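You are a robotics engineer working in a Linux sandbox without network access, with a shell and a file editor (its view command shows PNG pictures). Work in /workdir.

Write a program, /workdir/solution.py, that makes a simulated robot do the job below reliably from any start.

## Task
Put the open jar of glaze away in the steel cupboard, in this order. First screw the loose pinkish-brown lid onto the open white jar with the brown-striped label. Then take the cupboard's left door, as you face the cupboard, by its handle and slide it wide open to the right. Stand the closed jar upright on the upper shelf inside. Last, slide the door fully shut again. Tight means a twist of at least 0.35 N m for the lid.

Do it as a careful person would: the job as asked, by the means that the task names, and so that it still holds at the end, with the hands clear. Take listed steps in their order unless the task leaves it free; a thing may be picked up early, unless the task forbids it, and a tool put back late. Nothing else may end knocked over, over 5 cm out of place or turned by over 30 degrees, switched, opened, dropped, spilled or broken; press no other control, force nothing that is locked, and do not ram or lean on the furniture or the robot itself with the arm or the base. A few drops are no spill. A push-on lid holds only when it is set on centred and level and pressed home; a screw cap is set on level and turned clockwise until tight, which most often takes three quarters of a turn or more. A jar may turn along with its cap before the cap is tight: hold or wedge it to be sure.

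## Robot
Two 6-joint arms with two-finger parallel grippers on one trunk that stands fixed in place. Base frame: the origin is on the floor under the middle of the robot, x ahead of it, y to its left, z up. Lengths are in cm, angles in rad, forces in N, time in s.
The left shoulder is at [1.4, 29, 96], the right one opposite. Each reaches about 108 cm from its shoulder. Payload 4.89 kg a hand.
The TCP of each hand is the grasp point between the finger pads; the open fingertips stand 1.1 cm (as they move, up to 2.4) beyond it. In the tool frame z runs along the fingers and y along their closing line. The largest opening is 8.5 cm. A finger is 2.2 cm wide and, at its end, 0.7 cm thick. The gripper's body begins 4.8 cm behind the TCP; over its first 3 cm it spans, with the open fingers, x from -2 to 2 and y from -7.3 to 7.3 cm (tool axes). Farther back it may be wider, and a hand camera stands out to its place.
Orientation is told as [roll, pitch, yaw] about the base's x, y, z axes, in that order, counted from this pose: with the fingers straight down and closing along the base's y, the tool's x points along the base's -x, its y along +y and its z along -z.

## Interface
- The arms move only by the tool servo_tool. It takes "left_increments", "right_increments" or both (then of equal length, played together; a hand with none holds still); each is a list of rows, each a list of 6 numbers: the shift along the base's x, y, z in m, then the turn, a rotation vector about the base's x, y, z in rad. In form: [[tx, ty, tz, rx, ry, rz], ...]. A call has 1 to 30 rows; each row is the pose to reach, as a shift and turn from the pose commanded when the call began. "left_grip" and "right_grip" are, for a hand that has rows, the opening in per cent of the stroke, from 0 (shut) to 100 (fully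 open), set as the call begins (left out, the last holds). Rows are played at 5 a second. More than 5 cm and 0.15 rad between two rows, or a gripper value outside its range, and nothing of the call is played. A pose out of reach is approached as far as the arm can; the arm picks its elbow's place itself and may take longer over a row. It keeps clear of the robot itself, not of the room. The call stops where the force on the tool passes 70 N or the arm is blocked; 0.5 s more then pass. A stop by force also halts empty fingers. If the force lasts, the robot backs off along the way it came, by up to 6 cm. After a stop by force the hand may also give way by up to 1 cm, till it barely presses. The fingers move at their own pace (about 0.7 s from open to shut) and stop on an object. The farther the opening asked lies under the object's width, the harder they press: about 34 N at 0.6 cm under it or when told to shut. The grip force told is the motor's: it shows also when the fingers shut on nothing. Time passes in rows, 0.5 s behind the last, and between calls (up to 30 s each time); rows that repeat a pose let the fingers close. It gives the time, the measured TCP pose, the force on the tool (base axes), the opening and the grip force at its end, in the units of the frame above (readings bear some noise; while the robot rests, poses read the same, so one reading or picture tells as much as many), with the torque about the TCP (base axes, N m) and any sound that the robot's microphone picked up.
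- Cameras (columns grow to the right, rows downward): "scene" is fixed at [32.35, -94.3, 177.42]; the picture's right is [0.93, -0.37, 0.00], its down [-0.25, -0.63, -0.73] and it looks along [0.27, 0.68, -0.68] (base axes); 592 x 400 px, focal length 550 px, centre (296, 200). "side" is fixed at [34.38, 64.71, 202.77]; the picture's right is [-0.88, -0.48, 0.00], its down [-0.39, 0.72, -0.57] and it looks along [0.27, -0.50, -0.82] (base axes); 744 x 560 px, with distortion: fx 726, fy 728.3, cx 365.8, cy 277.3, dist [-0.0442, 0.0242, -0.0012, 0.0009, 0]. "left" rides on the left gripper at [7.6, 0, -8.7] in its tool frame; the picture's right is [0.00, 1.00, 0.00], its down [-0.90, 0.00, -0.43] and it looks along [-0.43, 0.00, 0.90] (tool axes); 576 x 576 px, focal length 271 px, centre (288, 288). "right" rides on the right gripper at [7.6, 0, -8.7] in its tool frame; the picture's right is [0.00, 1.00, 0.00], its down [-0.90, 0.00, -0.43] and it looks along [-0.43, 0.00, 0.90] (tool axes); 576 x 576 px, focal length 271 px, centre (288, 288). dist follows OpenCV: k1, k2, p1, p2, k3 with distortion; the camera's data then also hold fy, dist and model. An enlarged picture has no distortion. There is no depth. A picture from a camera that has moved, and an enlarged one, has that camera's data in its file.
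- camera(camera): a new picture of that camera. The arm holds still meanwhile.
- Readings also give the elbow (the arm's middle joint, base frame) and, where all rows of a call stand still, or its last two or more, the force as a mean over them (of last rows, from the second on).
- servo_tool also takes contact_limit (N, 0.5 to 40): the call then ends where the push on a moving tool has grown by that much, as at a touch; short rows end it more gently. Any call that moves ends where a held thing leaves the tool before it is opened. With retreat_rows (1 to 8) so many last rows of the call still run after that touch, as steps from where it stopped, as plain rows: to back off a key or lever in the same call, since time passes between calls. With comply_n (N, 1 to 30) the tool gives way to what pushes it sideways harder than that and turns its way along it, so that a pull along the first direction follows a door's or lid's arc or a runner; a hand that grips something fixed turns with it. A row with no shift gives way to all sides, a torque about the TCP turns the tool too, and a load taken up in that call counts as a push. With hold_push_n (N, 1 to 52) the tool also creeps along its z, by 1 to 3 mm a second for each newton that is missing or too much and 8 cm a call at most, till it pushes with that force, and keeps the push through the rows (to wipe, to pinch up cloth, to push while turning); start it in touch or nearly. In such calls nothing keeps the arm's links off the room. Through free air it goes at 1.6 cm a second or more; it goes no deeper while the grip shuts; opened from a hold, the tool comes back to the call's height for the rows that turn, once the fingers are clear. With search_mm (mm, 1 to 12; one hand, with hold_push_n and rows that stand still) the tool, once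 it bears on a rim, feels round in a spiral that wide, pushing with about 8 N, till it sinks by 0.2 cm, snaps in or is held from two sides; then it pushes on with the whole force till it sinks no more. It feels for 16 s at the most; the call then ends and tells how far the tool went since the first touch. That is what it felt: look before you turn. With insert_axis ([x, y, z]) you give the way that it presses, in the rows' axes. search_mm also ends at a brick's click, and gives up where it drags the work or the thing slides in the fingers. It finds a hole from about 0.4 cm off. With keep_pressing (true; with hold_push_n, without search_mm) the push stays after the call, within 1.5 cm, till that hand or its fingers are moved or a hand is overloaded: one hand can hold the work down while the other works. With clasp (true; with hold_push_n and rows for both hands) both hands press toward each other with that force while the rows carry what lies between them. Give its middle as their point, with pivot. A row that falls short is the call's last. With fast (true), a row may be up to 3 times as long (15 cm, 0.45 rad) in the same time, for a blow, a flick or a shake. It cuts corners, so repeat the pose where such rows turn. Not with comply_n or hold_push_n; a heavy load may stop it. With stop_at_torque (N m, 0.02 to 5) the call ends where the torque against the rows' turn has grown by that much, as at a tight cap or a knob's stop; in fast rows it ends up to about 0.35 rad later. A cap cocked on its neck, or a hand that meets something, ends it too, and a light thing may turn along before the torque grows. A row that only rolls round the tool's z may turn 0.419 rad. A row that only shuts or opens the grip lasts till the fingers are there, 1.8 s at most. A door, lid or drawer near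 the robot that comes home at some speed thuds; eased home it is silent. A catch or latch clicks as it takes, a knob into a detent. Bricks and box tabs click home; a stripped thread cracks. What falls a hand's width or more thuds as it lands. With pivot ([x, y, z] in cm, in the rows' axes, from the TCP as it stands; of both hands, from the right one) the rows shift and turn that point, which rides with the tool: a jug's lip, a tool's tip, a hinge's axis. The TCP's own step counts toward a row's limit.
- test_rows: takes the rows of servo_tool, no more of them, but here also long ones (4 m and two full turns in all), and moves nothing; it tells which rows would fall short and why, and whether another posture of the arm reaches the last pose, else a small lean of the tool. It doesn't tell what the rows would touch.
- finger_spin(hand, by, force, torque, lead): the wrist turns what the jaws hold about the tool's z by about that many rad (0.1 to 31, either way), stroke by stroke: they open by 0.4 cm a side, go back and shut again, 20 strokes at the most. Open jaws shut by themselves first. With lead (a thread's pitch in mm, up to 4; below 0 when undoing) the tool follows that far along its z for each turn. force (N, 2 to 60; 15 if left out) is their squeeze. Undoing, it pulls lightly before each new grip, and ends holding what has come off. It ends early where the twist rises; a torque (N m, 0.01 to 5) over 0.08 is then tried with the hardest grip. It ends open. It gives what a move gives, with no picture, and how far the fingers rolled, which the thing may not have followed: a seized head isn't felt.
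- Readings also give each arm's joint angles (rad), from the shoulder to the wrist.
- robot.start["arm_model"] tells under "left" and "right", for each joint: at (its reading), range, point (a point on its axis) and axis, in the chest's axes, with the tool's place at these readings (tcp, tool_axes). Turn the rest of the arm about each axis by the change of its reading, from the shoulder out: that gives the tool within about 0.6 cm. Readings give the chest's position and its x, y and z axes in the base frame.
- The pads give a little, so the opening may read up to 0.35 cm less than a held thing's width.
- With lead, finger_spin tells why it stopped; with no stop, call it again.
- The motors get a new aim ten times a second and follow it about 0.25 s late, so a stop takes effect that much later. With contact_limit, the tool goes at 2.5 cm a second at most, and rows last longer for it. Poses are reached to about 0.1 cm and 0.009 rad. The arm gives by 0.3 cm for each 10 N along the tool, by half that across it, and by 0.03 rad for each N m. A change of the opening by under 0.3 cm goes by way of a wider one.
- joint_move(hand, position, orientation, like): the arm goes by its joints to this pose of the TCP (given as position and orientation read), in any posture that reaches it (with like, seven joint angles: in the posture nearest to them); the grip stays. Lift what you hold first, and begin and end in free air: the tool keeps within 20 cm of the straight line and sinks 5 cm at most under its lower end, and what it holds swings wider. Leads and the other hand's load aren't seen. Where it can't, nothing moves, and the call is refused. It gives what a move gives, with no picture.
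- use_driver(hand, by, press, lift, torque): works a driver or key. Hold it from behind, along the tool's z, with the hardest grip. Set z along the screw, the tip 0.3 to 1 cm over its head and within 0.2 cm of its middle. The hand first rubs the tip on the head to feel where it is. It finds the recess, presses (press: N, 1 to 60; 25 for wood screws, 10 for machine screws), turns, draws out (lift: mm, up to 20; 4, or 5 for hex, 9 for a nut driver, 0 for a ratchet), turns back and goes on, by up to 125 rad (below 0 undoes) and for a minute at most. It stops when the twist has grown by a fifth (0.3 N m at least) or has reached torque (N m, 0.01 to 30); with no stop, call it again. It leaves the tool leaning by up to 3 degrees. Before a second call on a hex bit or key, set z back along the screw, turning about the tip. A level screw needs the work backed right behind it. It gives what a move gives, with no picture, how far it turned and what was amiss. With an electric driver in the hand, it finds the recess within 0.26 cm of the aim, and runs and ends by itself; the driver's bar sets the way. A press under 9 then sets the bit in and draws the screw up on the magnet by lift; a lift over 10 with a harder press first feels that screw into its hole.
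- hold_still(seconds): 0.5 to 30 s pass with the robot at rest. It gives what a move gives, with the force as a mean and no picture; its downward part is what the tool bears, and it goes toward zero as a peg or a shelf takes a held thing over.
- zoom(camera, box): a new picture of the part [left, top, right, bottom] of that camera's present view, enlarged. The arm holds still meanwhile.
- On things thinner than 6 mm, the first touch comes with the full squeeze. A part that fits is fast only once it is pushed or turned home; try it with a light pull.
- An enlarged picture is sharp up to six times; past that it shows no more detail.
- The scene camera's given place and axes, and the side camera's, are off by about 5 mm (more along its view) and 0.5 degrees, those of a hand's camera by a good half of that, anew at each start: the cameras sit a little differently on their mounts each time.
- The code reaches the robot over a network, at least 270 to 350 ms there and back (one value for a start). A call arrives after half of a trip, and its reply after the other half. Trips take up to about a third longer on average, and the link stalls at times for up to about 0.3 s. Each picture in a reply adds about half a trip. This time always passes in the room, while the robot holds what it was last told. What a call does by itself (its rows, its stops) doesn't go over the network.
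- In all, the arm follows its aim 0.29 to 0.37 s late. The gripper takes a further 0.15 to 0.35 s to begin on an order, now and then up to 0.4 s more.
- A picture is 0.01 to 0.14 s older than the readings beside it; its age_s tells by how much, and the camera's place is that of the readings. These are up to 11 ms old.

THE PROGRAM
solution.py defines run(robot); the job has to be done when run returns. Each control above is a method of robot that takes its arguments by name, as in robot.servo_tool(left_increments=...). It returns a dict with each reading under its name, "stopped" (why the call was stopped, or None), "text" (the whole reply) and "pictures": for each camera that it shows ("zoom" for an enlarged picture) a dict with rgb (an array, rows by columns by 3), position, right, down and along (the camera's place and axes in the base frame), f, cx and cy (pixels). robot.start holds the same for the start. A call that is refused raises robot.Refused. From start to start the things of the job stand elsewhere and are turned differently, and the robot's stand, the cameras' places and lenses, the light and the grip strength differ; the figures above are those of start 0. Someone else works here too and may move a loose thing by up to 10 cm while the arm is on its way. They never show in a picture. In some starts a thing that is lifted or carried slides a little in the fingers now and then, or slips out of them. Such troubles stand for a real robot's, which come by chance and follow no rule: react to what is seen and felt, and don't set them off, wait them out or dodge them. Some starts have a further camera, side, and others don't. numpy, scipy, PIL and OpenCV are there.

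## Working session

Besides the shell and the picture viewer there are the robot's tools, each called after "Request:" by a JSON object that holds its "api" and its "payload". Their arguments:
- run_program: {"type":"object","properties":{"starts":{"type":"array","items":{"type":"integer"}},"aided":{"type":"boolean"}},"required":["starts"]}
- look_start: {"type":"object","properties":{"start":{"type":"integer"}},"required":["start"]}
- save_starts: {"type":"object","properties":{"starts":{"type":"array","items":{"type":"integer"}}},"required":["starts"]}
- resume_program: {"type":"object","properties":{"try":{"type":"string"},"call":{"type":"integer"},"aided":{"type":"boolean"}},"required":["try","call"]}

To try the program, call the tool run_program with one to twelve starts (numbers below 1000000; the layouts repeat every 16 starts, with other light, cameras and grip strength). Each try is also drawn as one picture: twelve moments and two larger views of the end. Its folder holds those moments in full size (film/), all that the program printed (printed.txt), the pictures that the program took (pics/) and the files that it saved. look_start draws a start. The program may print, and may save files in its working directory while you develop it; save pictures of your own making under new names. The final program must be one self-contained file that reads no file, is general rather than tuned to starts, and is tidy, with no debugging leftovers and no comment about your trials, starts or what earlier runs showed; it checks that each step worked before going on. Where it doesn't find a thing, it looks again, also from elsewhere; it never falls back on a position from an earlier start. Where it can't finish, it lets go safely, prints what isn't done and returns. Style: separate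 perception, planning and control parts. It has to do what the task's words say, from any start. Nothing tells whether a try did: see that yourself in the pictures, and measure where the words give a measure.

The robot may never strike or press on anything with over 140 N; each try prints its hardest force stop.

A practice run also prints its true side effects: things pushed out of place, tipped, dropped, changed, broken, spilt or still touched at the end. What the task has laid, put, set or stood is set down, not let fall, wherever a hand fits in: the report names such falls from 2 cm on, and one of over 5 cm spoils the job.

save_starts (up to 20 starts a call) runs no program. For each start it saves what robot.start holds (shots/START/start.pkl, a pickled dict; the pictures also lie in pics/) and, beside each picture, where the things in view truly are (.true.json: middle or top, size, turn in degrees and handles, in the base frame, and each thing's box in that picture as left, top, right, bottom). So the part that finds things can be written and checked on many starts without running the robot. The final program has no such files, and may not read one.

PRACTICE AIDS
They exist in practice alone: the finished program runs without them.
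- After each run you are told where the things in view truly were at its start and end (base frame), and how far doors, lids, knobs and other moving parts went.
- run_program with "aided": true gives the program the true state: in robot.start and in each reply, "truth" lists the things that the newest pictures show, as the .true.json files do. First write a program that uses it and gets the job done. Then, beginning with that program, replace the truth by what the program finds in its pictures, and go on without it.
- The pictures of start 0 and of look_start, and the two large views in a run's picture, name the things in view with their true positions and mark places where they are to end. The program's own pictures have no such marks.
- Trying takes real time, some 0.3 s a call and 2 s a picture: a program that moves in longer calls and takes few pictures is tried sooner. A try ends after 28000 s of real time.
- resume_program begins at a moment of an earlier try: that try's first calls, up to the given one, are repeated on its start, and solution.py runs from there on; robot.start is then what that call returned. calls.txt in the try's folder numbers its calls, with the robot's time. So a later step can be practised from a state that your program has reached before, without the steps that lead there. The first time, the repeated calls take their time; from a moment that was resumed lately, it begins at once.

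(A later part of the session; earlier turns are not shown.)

View /workdir/runs/022_start2/film.png

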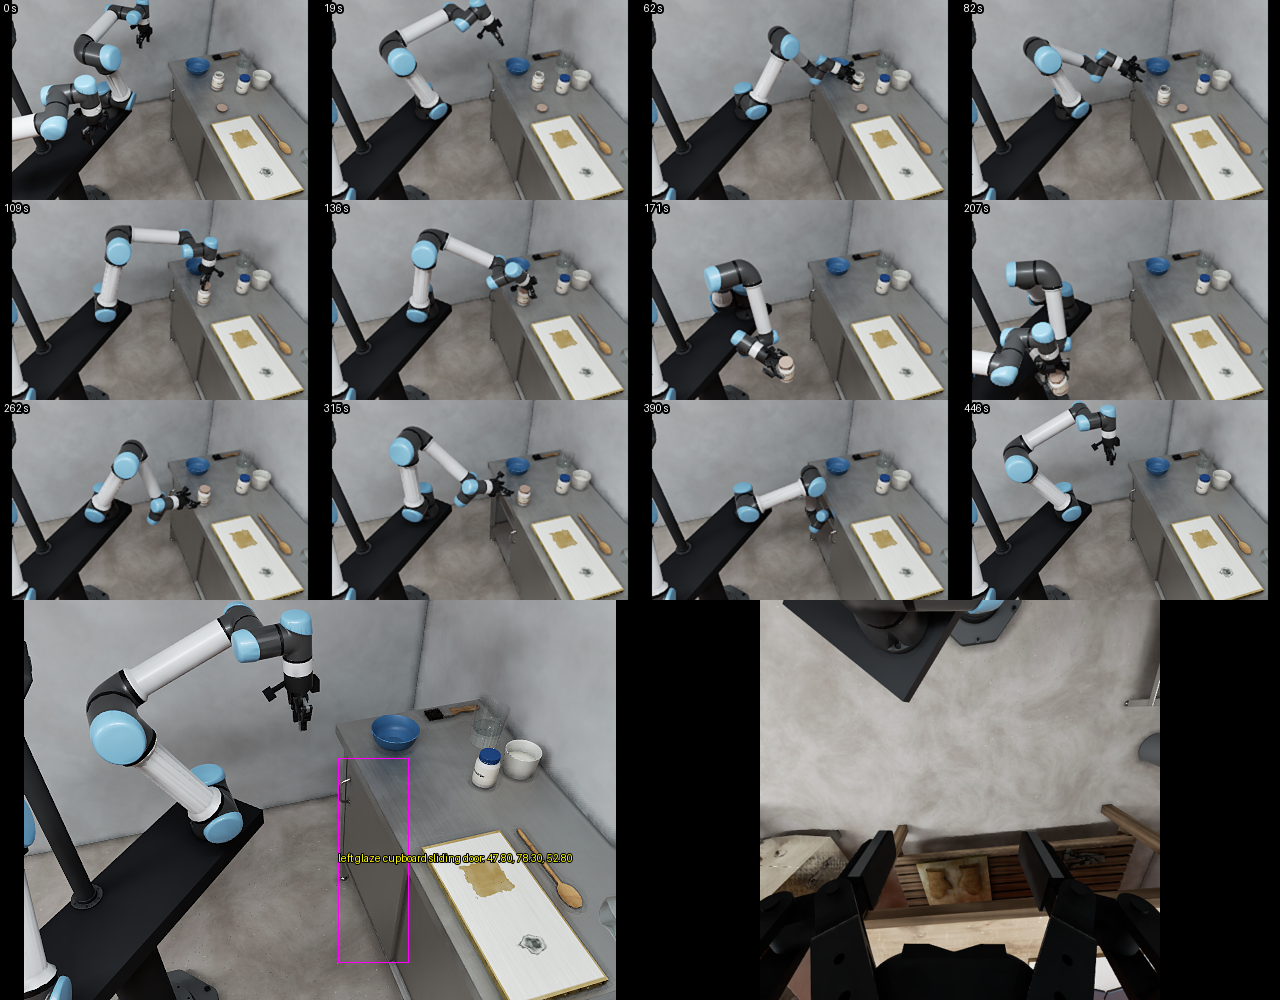

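```bash
cd /workdir/dev; ls; wc -l p*.py; cat p0_head.py p3_control.py
```

```text
base.py
build.sh
data.py
devlib.py
ed.py
ex1.py
ex2.py
ex3.py
ex4.py
ex5.py
logs.py
mont.py
old
p0_head.py
p1a_view.py
p1b_cupboard.py
p1c_rings.py
p1d_clutter.py
p1e_eye.py
p2a_model.py
p2b_route.py
p2c_plans.py
p3_control.py
p4_job.py
p9_debug.py
runlib.py
show.py
t1.py
t10.py
t11.py
t12.py
t13.py
t14.py
t15.py
t16.py
t17.py
t18.py
t19.py
t2.py
t20.py
t21.py
t22.py
t23.py
t24.py
t25.py
t26.py
t27.py
t28.py
t29.py
t3.py
t30.py
t31.py
t32.py
t33.py
t34.py
t35.py
t36.py
t37.py
t38.py
t39.py
t4.py
t5.py
t6.py
t7.py
t8.py
t9.py
twists.py
x_probe.py
x_probe2.py
x_tight.py
  130 p0_head.py
  100 p1a_view.py
   67 p1b_cupboard.py
   87 p1c_rings.py
   34 p1d_clutter.py
   65 p1e_eye.py
  221 p2a_model.py
   66 p2b_route.py
  268 p2c_plans.py
  250 p3_control.py
  257 p4_job.py
   45 p9_debug.py
 1590 total
"""Screw the lid onto the glaze jar and put the jar away in the steel cupboard.

The program has four parts: perception (pictures to places), planning (places to
clear arm paths), control (paths to robot calls) and the job, which strings the
steps together and checks each one. Lengths are in cm and angles in rad.
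"""

import itertools
import math
from dataclasses import dataclass, field, replace

import cv2
import numpy as np
from scipy import ndimage
from scipy.spatial.transform import Rotation

# ----------------------------------------------------------------------------
# Shapes of the things. The cupboard's axes start on the floor under the front
# left corner of its top: u runs into the cupboard, v to the left, z up.
# ----------------------------------------------------------------------------

TOP_Z = 90.0
TOP_DEPTH, TOP_WIDTH = 60.0, 120.0
APRON_Z = 86.0
LINTEL_Z, SILL_Z = 84.0, 19.0
FRONT_U = 3.0
POST_V = (-1.5, -5.0)
DOOR_WIDTH = 56.8
DOOR_TRAVEL = 44.0
HANDLE = np.array([-0.6, -9.0, 63.0])
SHELF_U, SHELF_Z = 9.5, 54.5

FULL_OPENING = 8.5
FINGER_OUTLINE = (0.955, 4.18, 4.97, 0.98)
UP = np.array([0.0, 0.0, 1.0])
FINGERS_DOWN = np.diag([-1.0, 1.0, -1.0])


class Setback(Exception):
    """A step has not worked; the message says what was seen or felt."""


def expect(condition, message):
    """Pass on what was checked, or raise a setback if it is missing or false."""
    if not condition:
        raise Setback(message)
    return condition


def turn(axis, angle):
    """The matrix of a turn about a unit axis."""
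    return Rotation.from_rotvec(np.asarray(axis, float) * angle).as_matrix()


def turn_between(start, end):
    """The rotation vector, in base axes, that takes one orientation to another."""
    return Rotation.from_matrix(end @ start.T).as_rotvec()


def level(heading):
    """The level unit vector with this heading."""
    return np.array([math.cos(heading), math.sin(heading), 0.0])


def all_round(count):
    return np.arange(count) * math.tau / count


def tool_axes(heading, pitch, roll=0.0):
    """Fingers along a heading, pitched down; with no roll the camera is on top."""
    z = math.cos(pitch) * level(heading) - math.sin(pitch) * UP
    x = math.sin(pitch) * level(heading) + math.cos(pitch) * UP
    return np.column_stack([x, np.cross(z, x), z]) @ turn(UP, roll)


def at_height(point, z):
    return np.array([point[0], point[1], z], float)


def fingertip_reach(opening):
    """How far the fingertips stand beyond the TCP at an opening."""
    link, spread = 5.715, 3.75
    side = spread - (FULL_OPENING - opening) / 2
    return 1.1 + math.sqrt(link ** 2 - side ** 2) - math.sqrt(link ** 2 - spread ** 2)


@dataclass(frozen=True)
class Pose:
    """A place and the axes (columns) of a frame."""

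    point: np.ndarray
    axes: np.ndarray

    def outer(self, points):
        return np.asarray(points, float) @ self.axes.T + self.point

    def inner(self, points):
        return (np.asarray(points, float) - self.point) @ self.axes

    def shifted(self, shift):
        return Pose(self.point + shift, self.axes)

    def backed(self, distance):
        return self.shifted(-distance * self.axes[:, 2])

    def turned(self, angle, centre):
        """This pose after a turn about the upright line through a point."""
        rotation = turn(UP, angle)
        return Pose(centre + rotation @ (self.point - centre), rotation @ self.axes)

    @property
    def heading(self):
        return math.atan2(self.axes[1, 0], self.axes[0, 0])


def floor_pose(x, y, heading):
    return Pose(np.array([x, y, 0.0]), turn(UP, heading))


def interpolate(poses, step=2.0, angle=0.1):
    """Straight lines through poses in short steps, without the first pose."""
    steps = []
    for start, end in zip(poses, poses[1:]):
        shift, swing = end.point - start.point, turn_between(start.axes, end.axes)
        count = max(1, math.ceil(np.linalg.norm(shift) / step),
                    math.ceil(np.linalg.norm(swing) / angle))
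        shares = np.arange(1, count + 1)[:, None] / count
        turns = Rotation.from_rotvec(shares * swing).as_matrix() @ start.axes
        steps += map(Pose, start.point + shares * shift, turns)
    return steps


# ----------------------------------------------------------------------------
# Control: paths become robot calls
# ----------------------------------------------------------------------------

class Body:
    """The link to the robot and its latest readings."""

    def __init__(self, robot):
        self.robot = robot
        self.readings = dict(robot.start)

    def call(self, control, **arguments):
        try:
            reply = getattr(self.robot, control)(**arguments)
        except self.robot.Refused as refusal:
            raise Setback(f"the robot refused a call: {refusal}") from refusal
        self.readings.update(reply)
        return reply

    def picture(self, camera):
        return self.call("camera", camera=camera)["pictures"][camera]


class Hand:
    """Moves one arm and reads its senses."""

    ROWS, ROW_TURN = 28, 0.11
    TOUCHED, TWISTED = "force on the tool changed", "torque grew"

    def __init__(self, body, name):
        self.body, self.name = body, name
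        self.arm = Arm(name, body.robot.start)

    def _reading(self, name):
        return np.array(self.body.readings[f"{self.name}_{name}"], float)

    @property
    def pose(self):
        axes = Rotation.from_euler("xyz", self._reading("orientation")).as_matrix() @ FINGERS_DOWN
        return Pose(self._reading("position"), axes)

    @property
    def joints(self):
        return np.delete(self._reading("joint angles"), 2)

    @property
    def force(self):
        return self._reading("wrist_force")

    @property
    def torque(self):
        return self._reading("wrist_torque")

    @property
    def opening(self):
        return float(self._reading("width"))

    def servo(self, rows, opening=None, awaited=None, **options):
        """Play rows; tell whether the awaited stop came. Any other stop is a setback."""
        options[f"{self.name}_increments"] = np.array(rows).tolist()
        if opening is not None:
            options[f"{self.name}_grip"] = 100 * min(opening / FULL_OPENING, 1.0)
        elif awaited is None:
            verdict = self.body.call("test_rows", **options)["text"]
            expect("would meet" not in verdict, verdict)
        stopped = self.body.call("servo_tool", **options)["stopped"]
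        return bool(stopped) and expect(awaited and awaited in stopped, stopped)

    def play(self, poses, **options):
        """Take the tool through poses, one a row, and see that it gets there."""
        origin, poses = self.pose, [*poses, poses[-1]]
        for first in range(0, len(poses), self.ROWS):
            part = poses[first:first + self.ROWS]
            rows = [[*(pose.point - origin.point) / 100, *turn_between(origin.axes, pose.axes)]
                    for pose in part]
            if self.servo(rows, **options):
                return True
            origin = part[-1]
            expect(np.linalg.norm(self.pose.point - origin.point) < 1.5
                   and np.linalg.norm(turn_between(self.pose.axes, origin.axes)) < 0.1,
                   f"the {self.name} arm fell short of its aim")
        return False

    def glide(self, poses, step=2.5, **options):
        """Move in straight lines through poses, by a step in each row."""
        return self.play(interpolate([self.pose, *poses], step, self.ROW_TURN), **options)

    def feel(self, poses, step=0.5, limit=5.0):
        """Move slowly through poses; tell whether something was touched."""
        return self.glide(poses, step, awaited=self.TOUCHED, contact_limit=limit)

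    def set_opening(self, opening):
        self.play([self.pose] * 5, opening=opening)

    def follow(self, corners):
        """Move along straight lines in joint space; give the poses that were passed."""
        joints = np.concatenate([joint_line(*pair, 0.004) for pair in zip(corners, corners[1:])])
        poses = self.arm.poses(joints)
        points = np.array([pose.point for pose in poses])
        axes = Rotation.from_matrix([pose.axes for pose in poses])
        shares = np.max([np.linalg.norm(np.diff(points, axis=0), axis=1) / 3.5,
                         (axes[1:] * axes[:-1].inv()).magnitude() / 0.1,
                         np.abs(np.diff(joints, axis=0)).max(axis=1) / 0.14], axis=0)
        rows = np.searchsorted(np.cumsum(shares), np.arange(1, shares.sum()))
        passed = interpolate([self.pose, poses[0]]) + [poses[row] for row in rows] + poses[-1:]
        self.play(passed)
        return passed

    def twist(self, angles, torque, **options):
        """Roll clockwise, to an angle in each row; tell whether the torque grew by that much."""
        rows = np.outer(angles, [0, 0, 0, *self.pose.axes[:, 2]])
        return self.servo(rows, awaited=self.TWISTED, stop_at_torque=torque, **options)


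class Scene:
    """What is known of the room, shared by the two arms."""

    def __init__(self):
        self.room = None

    def change(self, **changes):
        self.room = replace(self.room, **changes)

    def place(self, thing):
        self.room = self.room.having(thing)

    def remove(self, thing):
        self.room = self.room.without(thing)

    def locate(self, name, view):
        """Find a thing again in a close view and give its shift since it was last seen."""
        known = self.room.things[name]
        self.place(expect(find_near(view, known), f"the {name} is not where it was"))
        return self.room.things[name].foot - known.foot


class Worker:
    """One arm with its camera: it goes to things, takes them and leaves them."""

    WIDTHS = {"lid": 6.44, "jar": 7.52, "handle": 1.12}

    def __init__(self, body, name, scene):
        self.hand, self.scene = Hand(body, name), scene
        self.arm, self.eye = self.hand.arm, Eye(self.hand)
        self.helper = self.load = None
        self.opening, self.way_back = FULL_OPENING, []

    @property
    def room(self):
        other = self.helper.hand
        return replace(self.scene.room, parked=other.arm.obstacle(other.joints, other.opening))

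    @property
    def planner(self):
        return Planner(self.arm, self.room, self.helper.arm)

    def go(self, joints):
        """Go through free air to these joint angles."""
        hand, balls = self.hand, self.load.balls if self.load else ()
        way = Router(self.room, self.arm, hand.joints, joints, hand.opening, balls).corners()
        self.way_back += hand.follow(expect(way, f"the {hand.name} arm has no clear way"))

    def rest(self):
        if joint_distance(self.hand.joints, REST) > 0.1:
            self.go(REST)

    def travel(self, plan):
        """Go to where a plan begins, with the opening that it needs."""
        self.go(plan.joints)
        if not self.load and abs(self.hand.opening - plan.opening) > 0.3:
            self.hand.set_opening(plan.opening)
        self.opening = plan.opening

    def approach(self, name, choose, eye=None):
        """Go in to the grip of a thing, looking at it on the way; plan anew if it has moved."""
        for _ in range(3):
            plan = expect(choose(self.planner), f"the arm cannot get at the {name}")
            self.travel(plan)
            for number in range(len(plan.way_in) - 1):
                if number:
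                    self.hand.glide([plan.way_in[number]], 2.0)
                shift = self.scene.locate(name, (eye or self.eye).view())
                if np.linalg.norm(shift) > 0.9:
                    self.hand.glide(plan.way_in[number::-1], 2.0)
                    break
                plan = plan.shifted(shift)
            else:
                touched = self.hand.feel(plan.way_in[-2:])
                expect(not touched, f"the hand met something on its way to the {name}")
                return plan
        raise Setback(f"the {name} keeps moving")

    def holds(self, name):
        return abs(self.hand.opening - self.WIDTHS[name]) < 0.4

    def grip(self, name):
        self.hand.set_opening(0.0)
        expect(self.holds(name), f"the fingers shut to {self.hand.opening} cm, not on the {name}")

    def take(self, name, choose, eye=None):
        plan = self.approach(name, choose, eye)
        self.grip(name)
        self.load, self.way_back = Load(self.scene.room.things[name], plan.grip), [plan.grip]
        self.scene.remove(self.load.thing)
        return plan

    def carry(self, poses, step):
        name = self.load.thing.name
        for pose in poses:
            self.hand.glide([pose], step)
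            self.way_back.append(pose)
            expect(self.holds(name), f"the {name} has left the fingers")

    def set_down(self, pose):
        """Lower the load till it is borne; tell how far over the planned pose that is."""
        touched = self.hand.feel([pose.shifted(1.3 * UP)], limit=3.0)
        touched = touched or self.hand.feel([pose.shifted(-2.0 * UP)], 0.15, 3.0)
        expect(touched, f"nothing bears the {self.load.thing.name}")
        return self.hand.pose.point[2] - pose.point[2]

    def release(self):
        self.hand.set_opening(self.opening)
        if self.load:
            self.scene.place(self.load.thing_at(self.hand.pose))
        self.load = None

    def let_go(self):
        """Put back what was carried off, open the fingers and draw the hand into the clear."""
        if self.load and not self.holds(self.load.thing.name):
            self.load = None
        if self.load and len(self.way_back) > 1:
            first, *later = self.way_back
            self.hand.glide([*later[::-1], first.shifted(1.3 * UP)], 2.0)
            self.way_back = [first]
            self.set_down(first)
        if self.hand.opening < self.opening - 0.3:
            self.release()
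        self._back_off()

    def _back_off(self):
        hand = self.hand
        poses = [hand.pose.backed(distance) for distance in (0.0, 2.5, 4.5, 8.0)]
        solved = [self.arm.solve([pose]) for pose in poses]
        gaps = [-math.inf if joints is None else self.room.clearance(self.arm, joints, hand.opening)[0]
                for joints in solved]
        best = np.argmax(np.minimum(gaps, Router.MARGIN))
        if best:
            hand.glide([poses[best]], 1.5)
```

```bash
cd /workdir/dev; cat p4_job.py
```

```text
# ----------------------------------------------------------------------------
# The job: the steps, their checks and the way back from a setback
# ----------------------------------------------------------------------------

SCREWING_PUSH, SEATING_TORQUE, TIGHT_TORQUE = 5.0, 0.2, 0.52
LEAST_SCREWING = 2.5


class Job:
    """Does the steps in their order; the arm that is farther from the work only helps to screw."""

    TRIES = 6

    def __init__(self, robot):
        self.body, self.scene = Body(robot), Scene()
        self.near, self.far = (Worker(self.body, name, self.scene) for name in ("right", "left"))
        self.near.helper, self.far.helper = self.far, self.near
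        self.surveys, self.screwed, self.at_shelf = 0, 0.0, False

    @property
    def jar(self):
        return self.scene.room.things["jar"]

    def run(self):
        steps = {"find the cupboard": self.find_cupboard,
                 "screw the lid on tight": self.close_jar,
                 "slide the door open": lambda again: self.slide_door(DOOR_TRAVEL),
                 "stand the jar on the shelf": self.shelve_jar,
                 "slide the door shut": lambda again: self.slide_door(0.0),
                 "draw the arm back": lambda again: self.near.rest()}
        for name, step in list(steps.items()):
            if not self.attempt(name, step):
                self.attempt("let go", lambda again: self.let_go())
                print("Not done:", ", ".join(steps))
                return
            del steps[name]
        print("The jar is closed and put away, and the door is shut.")

    def attempt(self, name, step):
        for tries in range(self.TRIES):
            try:
                if tries:
                    self.let_go()
                step(again=tries > 0)
                return True
            except Setback as setback:
                print(f"Could not {name}: {setback}.")
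        return False

    def let_go(self):
        """Free both hands, the one with a load last, and send the far arm to its rest."""
        if self.scene.room:
            for worker in sorted((self.near, self.far), key=lambda worker: bool(worker.load)):
                worker.let_go()
                if worker is self.far:
                    worker.rest()

    # Looking

    def find_cupboard(self, again):
        pictures = dict(self.body.robot.start["pictures"])
        if again:
            for hand in (self.near.hand, self.far.hand):
                hand.glide([Pose(hand.pose.point, turn((0, 1, 0), -0.2) @ hand.pose.axes)])
            pictures = {camera: self.body.picture(camera) for camera in pictures}
        cupboard, score = fit_cupboard([View(picture) for picture in pictures.values()])
        expect(score > 0.2, "its edges do not show in the pictures")
        self.scene.room = Room(cupboard, Clutter())
        work = cupboard.outer((0, -TOP_WIDTH / 3, TOP_Z))
        self.near, self.far = sorted((self.near, self.far),
                                     key=lambda worker: np.linalg.norm(worker.arm.base - work))
        self.far.rest()

    def survey(self):
        """Look over the top from four places, which differ from one survey to the next."""
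        near, first = self.near, not self.surveys
        v = (-45.0, -55.0, -35.0, -70.0)[self.surveys % 4]
        plan = expect(near.planner.survey(v), "no place to look at the top from")
        near.travel(plan)
        shots = [near.eye.shot()]
        for pose in plan.way_in[1:]:
            near.hand.glide([pose], 3.5)
            shots.append(near.eye.shot())
        if first:
            near.eye.calibrate(shots)
        views = [near.eye.view(shots[index]) for index in (1, 0, 2, 3)]
        if first:
            self.scene.change(cupboard=fit_cupboard(views, self.scene.room.cupboard)[0])
        self.surveys += 1
        cupboard = self.scene.room.cupboard
        jar = find_on_top(views, OPEN_JAR, cupboard) or find_on_top(views, CLOSED_JAR, cupboard)
        things = [expect(jar, "the jar is not in sight")]
        if jar.ring is JAR_MOUTH:
            things.append(expect(find_on_top(views, LID, cupboard), "the lid is not in sight"))
        self.scene.change(things={thing.name: thing for thing in things},
                          clutter=Clutter(*find_clutter(views, cupboard, things)))

    # Moving the jar

    def move_jar(self, plan, step):
        """Stand the jar that is held at the end of the plan's way and see that it stands there."""
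        near = self.near
        near.carry(plan.way_on[:-1], step)
        expect(near.set_down(plan.end) < 2.5, "the jar met something over its place")
        jar = near.load.thing_at(plan.end)
        near.release()
        self.scene.place(jar)
        near.hand.glide(plan.way_out[:1], 1.5)
        self.scene.locate("jar", near.eye.view())
        near.hand.glide(plan.way_out)

    def make_jar_handy(self, *tests):
        """Move the jar on the top, if need be, so that the first test that can be passed is."""
        for test in tests:
            if test(self.near.planner):
                return
            if self.near.planner.staging(test):
                self.move_jar(self.near.take("jar", lambda planner: planner.staging(test)), 1.2)
                return
        raise Setback("the arms cannot work with the jar anywhere on the top")

    # The lid

    def close_jar(self, again):
        tests = (lambda planner: planner.workable(in_place=True),
                 lambda planner: planner.workable(in_place=False))
        self.survey()
        self.make_jar_handy(*tests)
        if self.jar.ring is JAR_MOUTH:
            self.set_lid_on()
            self.make_jar_handy(*tests)
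        self.screw_lid(self.hold_jar())
        self.let_go()
        self.scene.place(CLOSED_JAR.at(self.jar.foot))

    def set_lid_on(self):
        near = self.near
        near.carry(near.take("lid", Planner.lid_pick).way_on, 2.0)
        for _ in range(3):
            near.travel(expect(near.planner.lid_setting(near.load), "the lid cannot get to the jar"))
            view = near.eye.view()
            if np.linalg.norm(self.scene.locate("jar", view)) < 0.9:
                break
        lid = find_held_lid(view, near.load.thing_at(near.hand.pose))
        near.load = Load(expect(lid, "the lid does not sit well in the fingers"), near.hand.pose)
        self.seat_lid(near.load.tool_for(self.jar.foot + LID_SEAT_Z * UP))
        near.release()
        self.scene.remove(LID)
        self.scene.place(COVERED_JAR.at(self.jar.foot))
        self.screwed = 0.0
        near.hand.glide([near.hand.pose.backed(5.0)])

    def seat_lid(self, seat):
        """Lower the lid over the neck; if it lands on the rim, try again nearer to the touch."""
        hand = self.near.hand
        hand.glide([seat.shifted(2.5 * UP)], 1.5)
        try:
            for _ in range(8):
                hanging = hand.torque
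                if self.near.set_down(seat) < 0.4:
                    return
                hand.glide([hand.pose.shifted(-0.17 * UP)])
                toward = np.cross(UP, hand.torque - hanging)
                seat = seat.shifted(0.1 * toward / (np.linalg.norm(toward) + 1e-3))
                hand.glide([hand.pose.shifted(0.6 * UP)])
            raise Setback("the lid keeps landing on the rim")
        except Setback:
            hand.glide([seat.shifted(4.0 * UP)], 1.0)
            raise

    def hold_jar(self):
        """Hold the jar with one arm, on the top if the far one reaches it; give the other arm."""
        hold = self.near.planner.helping().holding()
        if hold:
            holder = self.far
            self.near.travel(hold.partner)
            holder.take("jar", Planner.holding, self.near.eye)
        else:
            holder = self.near
            holder.carry(holder.take("jar", Planner.meeting).way_on, 2.0)
        self.scene.place(holder.load.thing_at(holder.way_back[-1]))
        return holder.helper

    def screw_lid(self, turner):
        """Turn the lid, stroke by stroke, till it is tight."""
        hand, grip = turner.hand, turner.approach("jar", Planner.screwing).grip
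        for _ in range(6):
            turner.grip("lid")
            wound = hand.joints[-1]
            tight = self.screw_stroke(hand)
            turned = abs(hand.joints[-1] - wound)
            if tight and self.screwed + turned < LEAST_SCREWING:
                hand.glide([grip])
                raise Setback("the lid sticks too early on its thread")
            self.screwed += turned
            expect(turner.helper.holds("jar"), "the jar has left the fingers")
            turner.release()
            if tight:
                return
            hand.glide([grip])
        raise Setback("the lid turns without getting tight")

    @staticmethod
    def screw_stroke(hand):
        """One stroke, which ends in small steps once the lid resists; tell whether it is tight."""
        if hand.twist(np.linspace(0, SCREW_STROKE, 16), SEATING_TORQUE, hold_push_n=SCREWING_PUSH):
            for _ in range(10):
                hand.twist([TIGHTENING_TURN / 10] * 2, 2 * TIGHT_TORQUE)
                if hand.torque[2] >= TIGHT_TORQUE:
                    return True
        return False

    # The cupboard

    def slide_door(self, travel):
        """Slide the door by its handle till it stops, which should be at that travel."""
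        near, hand, room = self.near, self.near.hand, self.scene.room
        plan = expect(near.planner.sliding(travel), "the arm cannot get at the door's handle")
        near.travel(plan)
        expect(not hand.feel([plan.grip]), "the hand met something on its way to the handle")
        near.grip("handle")
        start, along = hand.pose.point, -room.cupboard.axes[:, 1]
        onward = along * (1 if travel else -1)
        try:
            hand.glide([plan.end.shifted(-1.5 * onward)], 2.0)
            stopped = hand.feel([plan.end.shifted(2.0 * onward)], 0.1, 8.0)
        finally:
            door = room.door + (hand.pose.point - start) @ along
            self.scene.change(door=door)
        expect(near.holds("handle"), "the handle has left the fingers")
        expect(stopped and abs(door - travel) < 1.0, f"the door stands {door:.1f} cm open")
        near.release()
        hand.glide([hand.pose.shifted(plan.way_out[0].point - plan.end.point)])

    def shelve_jar(self, again):
        if again:
            if self.at_shelf and self.jar_on_shelf():
                return
            self.survey()
        self.make_jar_handy(Planner.shelving)
        plan = self.near.take("jar", Planner.shelving)
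        self.at_shelf = True
        self.move_jar(plan, 2.0)

    def jar_on_shelf(self):
        """Whether the jar is seen to stand on the shelf, well behind its edge."""
        cupboard = self.scene.room.cupboard
        self.near.travel(expect(self.near.planner.shelf_view(), "no place to look at the shelf from"))
        middle = CLOSED_JAR.at(cupboard.outer((SHELF_DEPTH, -27.0, SHELF_Z)))
        jar = find_near(self.near.eye.view(), middle)
        return bool(jar) and cupboard.inner(jar.foot)[0] > SHELF_U + jar.radius


def run(robot):
    Job(robot).run()
```

```bash
cd /workdir/dev; cat p1a_view.py p1b_cupboard.py p1c_rings.py p1d_clutter.py p1e_eye.py
```

```text
# ----------------------------------------------------------------------------
# Perception: pictures become places
# ----------------------------------------------------------------------------

class View:
    """A picture with its camera."""

    def __init__(self, picture, place=None):
        self.rgb = np.asarray(picture["rgb"], np.float32)
        axes = np.column_stack([picture[name] for name in ("right", "down", "along")])
        self.frame = Pose(np.array(picture["position"] if place is None else place), axes)
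        self.focal = np.array([picture["f"], picture.get("fy") or picture["f"]])
        self.centre = np.array([picture["cx"], picture["cy"]]) - 0.5
        self.lens = picture.get("dist")

    def project(self, points):
        """The pixels of points; those behind the camera land far outside the picture."""
        local = self.frame.inner(points)
        flat = np.where(local[..., 2:] > 1.0, local[..., :2] / np.maximum(local[..., 2:], 1.0), 9.0)
        return self._distorted(np.clip(flat, -9.0, 9.0)) * self.focal + self.centre

    def on_plane(self, pixels, z):
        """The points at height z that show in these pixels."""
        flat = seen = (np.asarray(pixels, float) - self.centre) / self.focal
        for _ in range(4):
            flat = flat + seen - self._distorted(flat)
        rays = np.concatenate([flat, np.ones_like(flat[..., :1])], axis=-1) @ self.frame.axes.T
        return self.frame.point + rays * (z - self.frame.point[2]) / np.minimum(rays[..., 2:], -1e-3)

    def sample(self, points, image=None, outside=np.nan):
        """The values of the picture, or of an image made from it, at points."""
        return look_up(self.rgb if image is None else image, self.project(points), outside)

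    def _distorted(self, flat):
        if self.lens is None:
            return flat
        k1, k2, p1, p2, k3 = self.lens
        x, y = flat[..., 0], flat[..., 1]
        square = np.minimum(x * x + y * y, 1.0)
        gain = 1 + square * (k1 + square * (k2 + square * k3))
        return np.stack([x * gain + 2 * p1 * x * y + p2 * (square + 2 * x * x),
                         y * gain + 2 * p2 * x * y + p1 * (square + 2 * y * y)], axis=-1)


def look_up(image, pixels, outside):
    """An image's values at pixels, which come in rows and columns."""
    grid = pixels.astype(np.float32).reshape(-1, pixels.shape[-2], 2)
    values = cv2.remap(image, grid, None, cv2.INTER_LINEAR, borderValue=(outside,) * 4)
    return values.reshape(pixels.shape[:-1] + image.shape[2:])


def blurred(image, sigma):
    return cv2.GaussianBlur(image, (0, 0), sigma)


def slopes(image):
    """An image's change along its rows and down its columns."""
    return (cv2.Sobel(image, cv2.CV_32F, 1, 0, scale=0.125),
            cv2.Sobel(image, cv2.CV_32F, 0, 1, scale=0.125))


def edge_field(view, tolerance):
    """Two channels that tell how clear the edge in each pixel is and how it runs."""
    across, down = slopes(blurred(np.log(view.rgb.mean(axis=-1) + 30.0), 0.8))
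    doubled = np.dstack([across ** 2 - down ** 2, 2 * across * down])
    return blurred(doubled / (across ** 2 + down ** 2 + 0.012 ** 2)[..., None], tolerance)


def climb(scores, start, steps):
    """Hill climbing on ever finer grids: the best of the rows that scores rates, and its score."""
    offsets = np.array(list(itertools.product(range(-2, 3), repeat=len(start))))
    for step in steps:
        candidates = start + step * offsets
        rated = scores(candidates)
        start = candidates[rated.argmax()]
    return start, rated.max()


def camera_offset(view, tool):
    """How far a hand camera sits from its given place (tool axes), told by the open fingers."""
    side, pad, back, tip = FINGER_OUTLINE
    edges = [((side, pad + 0.1, tip), (side, back - 0.1, tip), (0, 0, 1)),
             ((0.9, pad, tip), (-0.4, pad, tip), (0, 0, 1)),
             ((-side, pad, tip - 0.6), (-side, pad, tip - 3.3), (0, -1, 0)),
             ((side, back, tip - 0.1), (side, back, tip - 0.6), (0, 1, 0))]
    lines = [(np.linspace(first, last, 12), 0.04 * np.array(outward)) for first, last, outward in edges]
    outside = np.concatenate([line + outward for line, outward in lines])
    inside = np.concatenate([line - outward for line, outward in lines])
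    outside, inside = (np.concatenate([half, half * (1, -1, 1)]) for half in (outside, inside))
    offset, grey = np.zeros(3), view.rgb.mean(axis=-1)
    for sigma, steps in ((4.0, (0.3, 0.2, 0.1)), (1.0, (0.05, 0.03, 0.02, 0.01, 0.005))):
        def contrast(offsets, image=blurred(grey, sigma)):
            bright, dark = (view.sample(tool.outer(points - offsets[:, None]), image, 0.0)
                            for points in (outside, inside))
            return (bright - dark).mean(axis=1)

        offset, _ = climb(contrast, offset, steps)
    return offset


def cupboard_edges():
    """Short strokes (first and last points) along the straight edges of the shut cupboard."""
    far, seam = -TOP_WIDTH, POST_V[1] - DOOR_WIDTH
    lines = [((0, 0, z), (0, far, z), 30) for z in (TOP_Z, APRON_Z)]
    lines += [((0, v, TOP_Z), (TOP_DEPTH, v, TOP_Z), 20) for v in (0, far)]
    lines += [((TOP_DEPTH, 0, TOP_Z), (TOP_DEPTH, far, TOP_Z), 20),
              ((FRONT_U, POST_V[1], SILL_Z), (FRONT_U, far - POST_V[1], SILL_Z), 15)]
    lines += [((FRONT_U, v, SILL_Z), (FRONT_U, v, LINTEL_Z - 4), 14)
              for v in (*POST_V, seam, far - POST_V[0], far - POST_V[1])]
    points = [np.linspace(start, end, count + 1) for start, end, count in lines]
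    return (np.concatenate([line[:-1] for line in points]),
            np.concatenate([line[1:] for line in points]))


def edge_scores(views, tolerance, strokes):
    """A function that tells how well the strokes fit the views with the cupboard at some places.

    A place is the middle of the front edge and, scaled to about as many cm, the heading.
    """
    fields = [edge_field(view, tolerance) for view in views]
    u, v, z = np.moveaxis(np.stack(strokes) + (0, TOP_WIDTH / 2, 0), -1, 0)

    def scores(places):
        x, y, heading = (places / (1, 1, TOP_DEPTH)).T[:, :, None, None]
        points = np.stack([x + u * np.cos(heading) - v * np.sin(heading),
                           y + u * np.sin(heading) + v * np.cos(heading), z + 0 * x], axis=-1)
        total = 0.0
        for view, edges in zip(views, fields):
            first, last = np.moveaxis(view.project(points), 1, 0)
            doubled = 2 * np.arctan2(*(last - first).T[::-1]).T
            seen = look_up(edges, (first + last) / 2, 0.0)
            total -= (seen[..., 0] * np.cos(doubled) + seen[..., 1] * np.sin(doubled)).mean(axis=1)
        return total / len(views)

    return scores


def front_guesses(view):
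    """Rows of places that would put the top's front edge on a straight line in the view."""
    grey = np.clip(1.5 * view.rgb.mean(axis=-1), 0, 255).astype(np.uint8)
    segments = cv2.createLineSegmentDetector().detect(grey)[0].reshape(-1, 2, 2)
    segments = segments[np.argsort(-np.linalg.norm(segments[:, 1] - segments[:, 0], axis=1))[:60]]
    for first, last in view.on_plane(segments, TOP_Z)[..., :2]:
        length, middle = np.linalg.norm(last - first), (first + last) / 2
        inward = (last - first)[::-1] * (1, -1) / length
        inward *= np.sign(inward @ middle)
        if 8.0 < length < 1.1 * TOP_WIDTH and 30.0 < inward @ middle < 120.0:
            slides = np.arange(-TOP_WIDTH / 2, TOP_WIDTH / 2, 2.0)[:, None] * inward[::-1] * (-1, 1)
            heading = math.atan2(inward[1], inward[0]) * TOP_DEPTH
            yield np.column_stack([middle + slides, np.full(len(slides), heading)])


def fit_cupboard(views, guess=None):
    """The cupboard's axes, near a guess or anywhere before the robot, and the score of the fit."""
    rough, fine = (edge_scores(views, tolerance, cupboard_edges()) for tolerance in (2.5, 1.0))
    if guess is None:
        rated = [(rough(places), places) for view in views for places in front_guesses(view)]
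        rated.sort(key=lambda entry: -entry[0].max())
        starts = [climb(rough, places[scores.argmax()], (1.5, 1.0))[0] for scores, places in rated[:12]]
    else:
        starts = [np.array([*guess.outer((0, -TOP_WIDTH / 2, 0))[:2], guess.heading * TOP_DEPTH])]
    fits = [climb(fine, climb(rough, start, (0.6, 0.4))[0], (0.3, 0.15, 0.05)) for start in starts]
    (x, y, heading), score = max(fits, key=lambda fit: fit[1], default=(np.zeros(3), 0.0))
    middle = floor_pose(x, y, heading / TOP_DEPTH)
    return middle.shifted(middle.axes[:, 1] * TOP_WIDTH / 2), score


@dataclass(frozen=True)
class Ring:
    """A round top: the mix of log colours in which it stands out, and its edges.

    An edge is a radius, a weight that is positive where the mix grows outward, and a depth:
    where its wall faces the camera, the edge shows that far under the top. Slopes of the mix
    that are under the faint one count for little. A ring that is there scores at least so
    much from near and from far.
    """

    mix: tuple
    edges: tuple
    faint: float
    near_score: float
    far_score: float

    def image(self, view):
        return np.log(view.rgb + 20.0) @ np.float32(self.mix)


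LID_RING = Ring(mix=(1.0, -0.8, -0.2), edges=((3.2, -1.0, 1.5),),
                faint=0.15, near_score=0.52, far_score=0.52)
JAR_MOUTH = Ring(mix=(0.3, 0.4, 0.3), edges=((2.61, 0.3, 0.0), (2.61, 0.33, 1.6), (2.86, -0.37, 0.0)),
                 faint=0.4, near_score=0.37, far_score=0.22)


@dataclass(frozen=True)
class Thing:
    """An upright round thing, known by the ring on its top."""

    name: str
    ring: Ring
    radius: float
    height: float
    foot: np.ndarray = None

    @property
    def top(self):
        return self.foot + self.height * UP

    def at(self, foot):
        return replace(self, foot=foot)


LID = Thing("lid", LID_RING, 3.22, 1.5)
OPEN_JAR = Thing("jar", JAR_MOUTH, 3.78, 11.3)
COVERED_JAR = Thing("jar", LID_RING, 3.78, 11.95)
CLOSED_JAR = Thing("jar", LID_RING, 3.78, 11.65)


def ring_scores(view, ring, plane, grid, cell):
    """How well the ring fits with its middle at each point of a grid on a plane."""
    image, toward = ring.image(view), plane.inner(view.frame.point) - grid

    def directions(depth, side):
        """The way in which the mix grows, where that is toward the camera (1) or away (-1)."""
        flat = view.sample(plane.outer(grid - depth * UP), image)
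        slope = np.nan_to_num(slopes(blurred(flat, 0.7)))
        shows = side * (slope[0] * toward[..., 0] + slope[1] * toward[..., 1]) > 0
        return shows * slope / np.sqrt((slope ** 2).sum(axis=0) + (ring.faint * cell) ** 2)

    span = cell * np.arange(-int(3.6 / cell), int(3.6 / cell) + 1)
    offsets = np.meshgrid(span, span)
    radius = np.hypot(*offsets) + 1e-9
    scores, on_top = 0.0, directions(0.0, 1)
    for edge, weight, depth in ring.edges:
        band = np.exp(-((radius - edge) / cell) ** 2)
        for part, offset in zip(on_top + directions(depth, -1), offsets):
            kernel = weight * band / band.sum() * offset / radius
            scores += cv2.filter2D(part, -1, kernel, borderType=cv2.BORDER_CONSTANT)
    return scores


def best_ring(views, ring, plane, reach, cell, tolerance=0.0):
    """The ring's middle on a plane, within reach of its origin along both axes, and the score."""
    spans = [cell * np.arange(-count, count + 1) for count in (np.add(reach, 4.0) / cell).astype(int)]
    x, y = np.meshgrid(*spans)
    grid = np.dstack([x, y, 0 * x])
    spread = np.ones((1 + 2 * round(tolerance / cell),) * 2)
    scores = np.mean([cv2.dilate(ring_scores(view, ring, plane, grid, cell), spread)
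                      for view in views], axis=0)
    scores[(np.abs(x) > reach[0]) | (np.abs(y) > reach[1])] = -1.0
    peak = ndimage.label(scores >= scores.max() - 0.03)[0]
    weights = (scores - scores.max() + 0.03) * (peak == peak.flat[scores.argmax()])
    return plane.outer(np.tensordot(weights, grid, 2) / weights.sum()), float(scores.max())


def pattern(view):
    """The fine pattern of a view in brightness and in colour."""
    logs = np.log(view.rgb + 20.0)
    mixes = np.dstack([logs.mean(axis=-1), 0.5 * (logs[..., 0] - logs[..., 2])])
    return blurred(mixes, 1.0) - blurred(mixes, 3.0)


def raised_points(views, cupboard):
    """Points (cupboard axes) above the top at which the first view's edges show in the others."""
    def window(first, second):
        return blurred(first[..., 0] * second[..., 0] + first[..., 1] * second[..., 1], 2.2)

    own, *others = map(pattern, views)
    pixels = np.dstack(np.meshgrid(np.arange(own.shape[1]), np.arange(own.shape[0])))
    camera = views[0].frame.point
    rays = (views[0].on_plane(pixels, TOP_Z) - camera) / (TOP_Z - camera[2])
    heights = TOP_Z + np.arange(-6.0, 20.0, 0.5)
    energy = window(own, own)
    best, best_z = np.zeros_like(energy), np.zeros_like(energy)
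    for z in heights:
        points = camera + rays * (z - camera[2])
        seen = [view.sample(points, image, 0.0) for view, image in zip(views[1:], others)]
        matches = [2 * window(own, other) / (energy + window(other, other) + 1e-4) for other in seen]
        match = 1.2 * np.mean(matches, axis=0) - 0.2 * np.min(matches, axis=0)
        best_z[match > best] = z
        best = np.maximum(best, match)
    steepness = np.linalg.norm(np.dstack(slopes(own)), axis=-1)
    sure = ((steepness > 0.6 * cv2.dilate(steepness, np.ones((13, 13))))
            & (best > 0.7) & (best_z > TOP_Z + 1.7) & (best_z < heights[-2]))
    points = cupboard.inner(camera + rays[sure] * (best_z[sure, None] - camera[2]))
    on_top = (points[:, :2] > (1.0, 1.0 - TOP_WIDTH)) & (points[:, :2] < (TOP_DEPTH - 2.0, -1.0))
    return points[on_top.all(axis=1)]


class Eye:
    """A hand camera, whose place on the hand is corrected by the look of the fingers."""

    def __init__(self, hand):
        self.hand = hand
        camera = View(hand.body.robot.start["pictures"][hand.name]).frame
        self.tool_axes = camera.axes.T @ hand.pose.axes
        self.mount = hand.pose.inner(camera.point)

    def shot(self):
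        """A new picture with the pose of the tool."""
        picture = self.hand.body.picture(self.hand.name)
        return picture, Pose(self.hand.pose.point, View(picture).frame.axes @ self.tool_axes)

    def view(self, shot=None):
        picture, tool = shot or self.shot()
        return View(picture, tool.outer(self.mount))

    def calibrate(self, shots):
        offsets = [camera_offset(self.view(shot), shot[1]) for shot in shots]
        self.mount = self.mount + np.median(offsets, axis=0)


def find_near(view, thing, reach=13.0):
    """The thing as it stands within reach of where it was, or None."""
    rough, _ = best_ring([view], thing.ring, Pose(thing.top, np.eye(3)), (reach, reach), 0.1)
    top, score = best_ring([view], thing.ring, Pose(rough, np.eye(3)), (0.5, 0.5), 0.05)
    return thing.at(top - thing.height * UP) if score >= thing.ring.near_score else None


def find_held_lid(view, lid):
    """The lid as it hangs level in the fingers, told by its outline, or None."""
    outward = np.array([level(angle) for angle in all_round(72)])
    facing = (outward * (view.frame.point - lid.foot - lid.radius * outward)).sum(axis=1) > 0
    outline = np.where(facing[:, None], 3.2 * outward, 3.08 * outward + lid.height * UP)
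    image = np.dstack([LID_RING.image(view), np.log(view.rgb + 20.0).mean(axis=-1)])
    foot = lid.foot
    for sigma, brightness, steps in ((3.0, 0.0, (0.3, 0.2, 0.1)), (0.8, 2.0, (0.05, 0.03, 0.015))):
        def contrast(feet, image=blurred(image, sigma), step=0.04 * max(sigma, 1.0) * outward):
            inside, outside = (view.sample(feet[:, None] + outline + side * step, image, 0.0)
                               for side in (-1, 1))
            colour, light = np.moveaxis(inside - outside, -1, 0)
            return (np.tanh(colour / 0.1) + brightness * np.tanh(np.abs(light) / 0.5)).mean(axis=1)

        foot, score = climb(contrast, foot, steps)
    return lid.at(foot) if score > 0.6 else None


def find_on_top(views, thing, cupboard):
    """The thing as it stands anywhere on the cupboard's top, or None."""
    reach = np.array([TOP_DEPTH, TOP_WIDTH]) / 2
    middle = Pose(cupboard.outer((reach[0], -reach[1], TOP_Z + thing.height)), cupboard.axes)
    top, score = best_ring(views, thing.ring, middle, reach, 0.12, 0.12)
    return thing.at(at_height(top, TOP_Z)) if score >= thing.ring.far_score else None


def find_clutter(views, cupboard, things):
    """The points of everything on the top but these things, and the depth that the work needs."""
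    points = raised_points(views, cupboard)
    feet = cupboard.inner([thing.foot for thing in things])
    for thing, foot in zip(things, feet):
        points = points[np.linalg.norm((points - foot)[:, :2], axis=1) > 1.5 * thing.radius]
    return points, max(feet[:, 0].max(), 18.0) + 14.0
```

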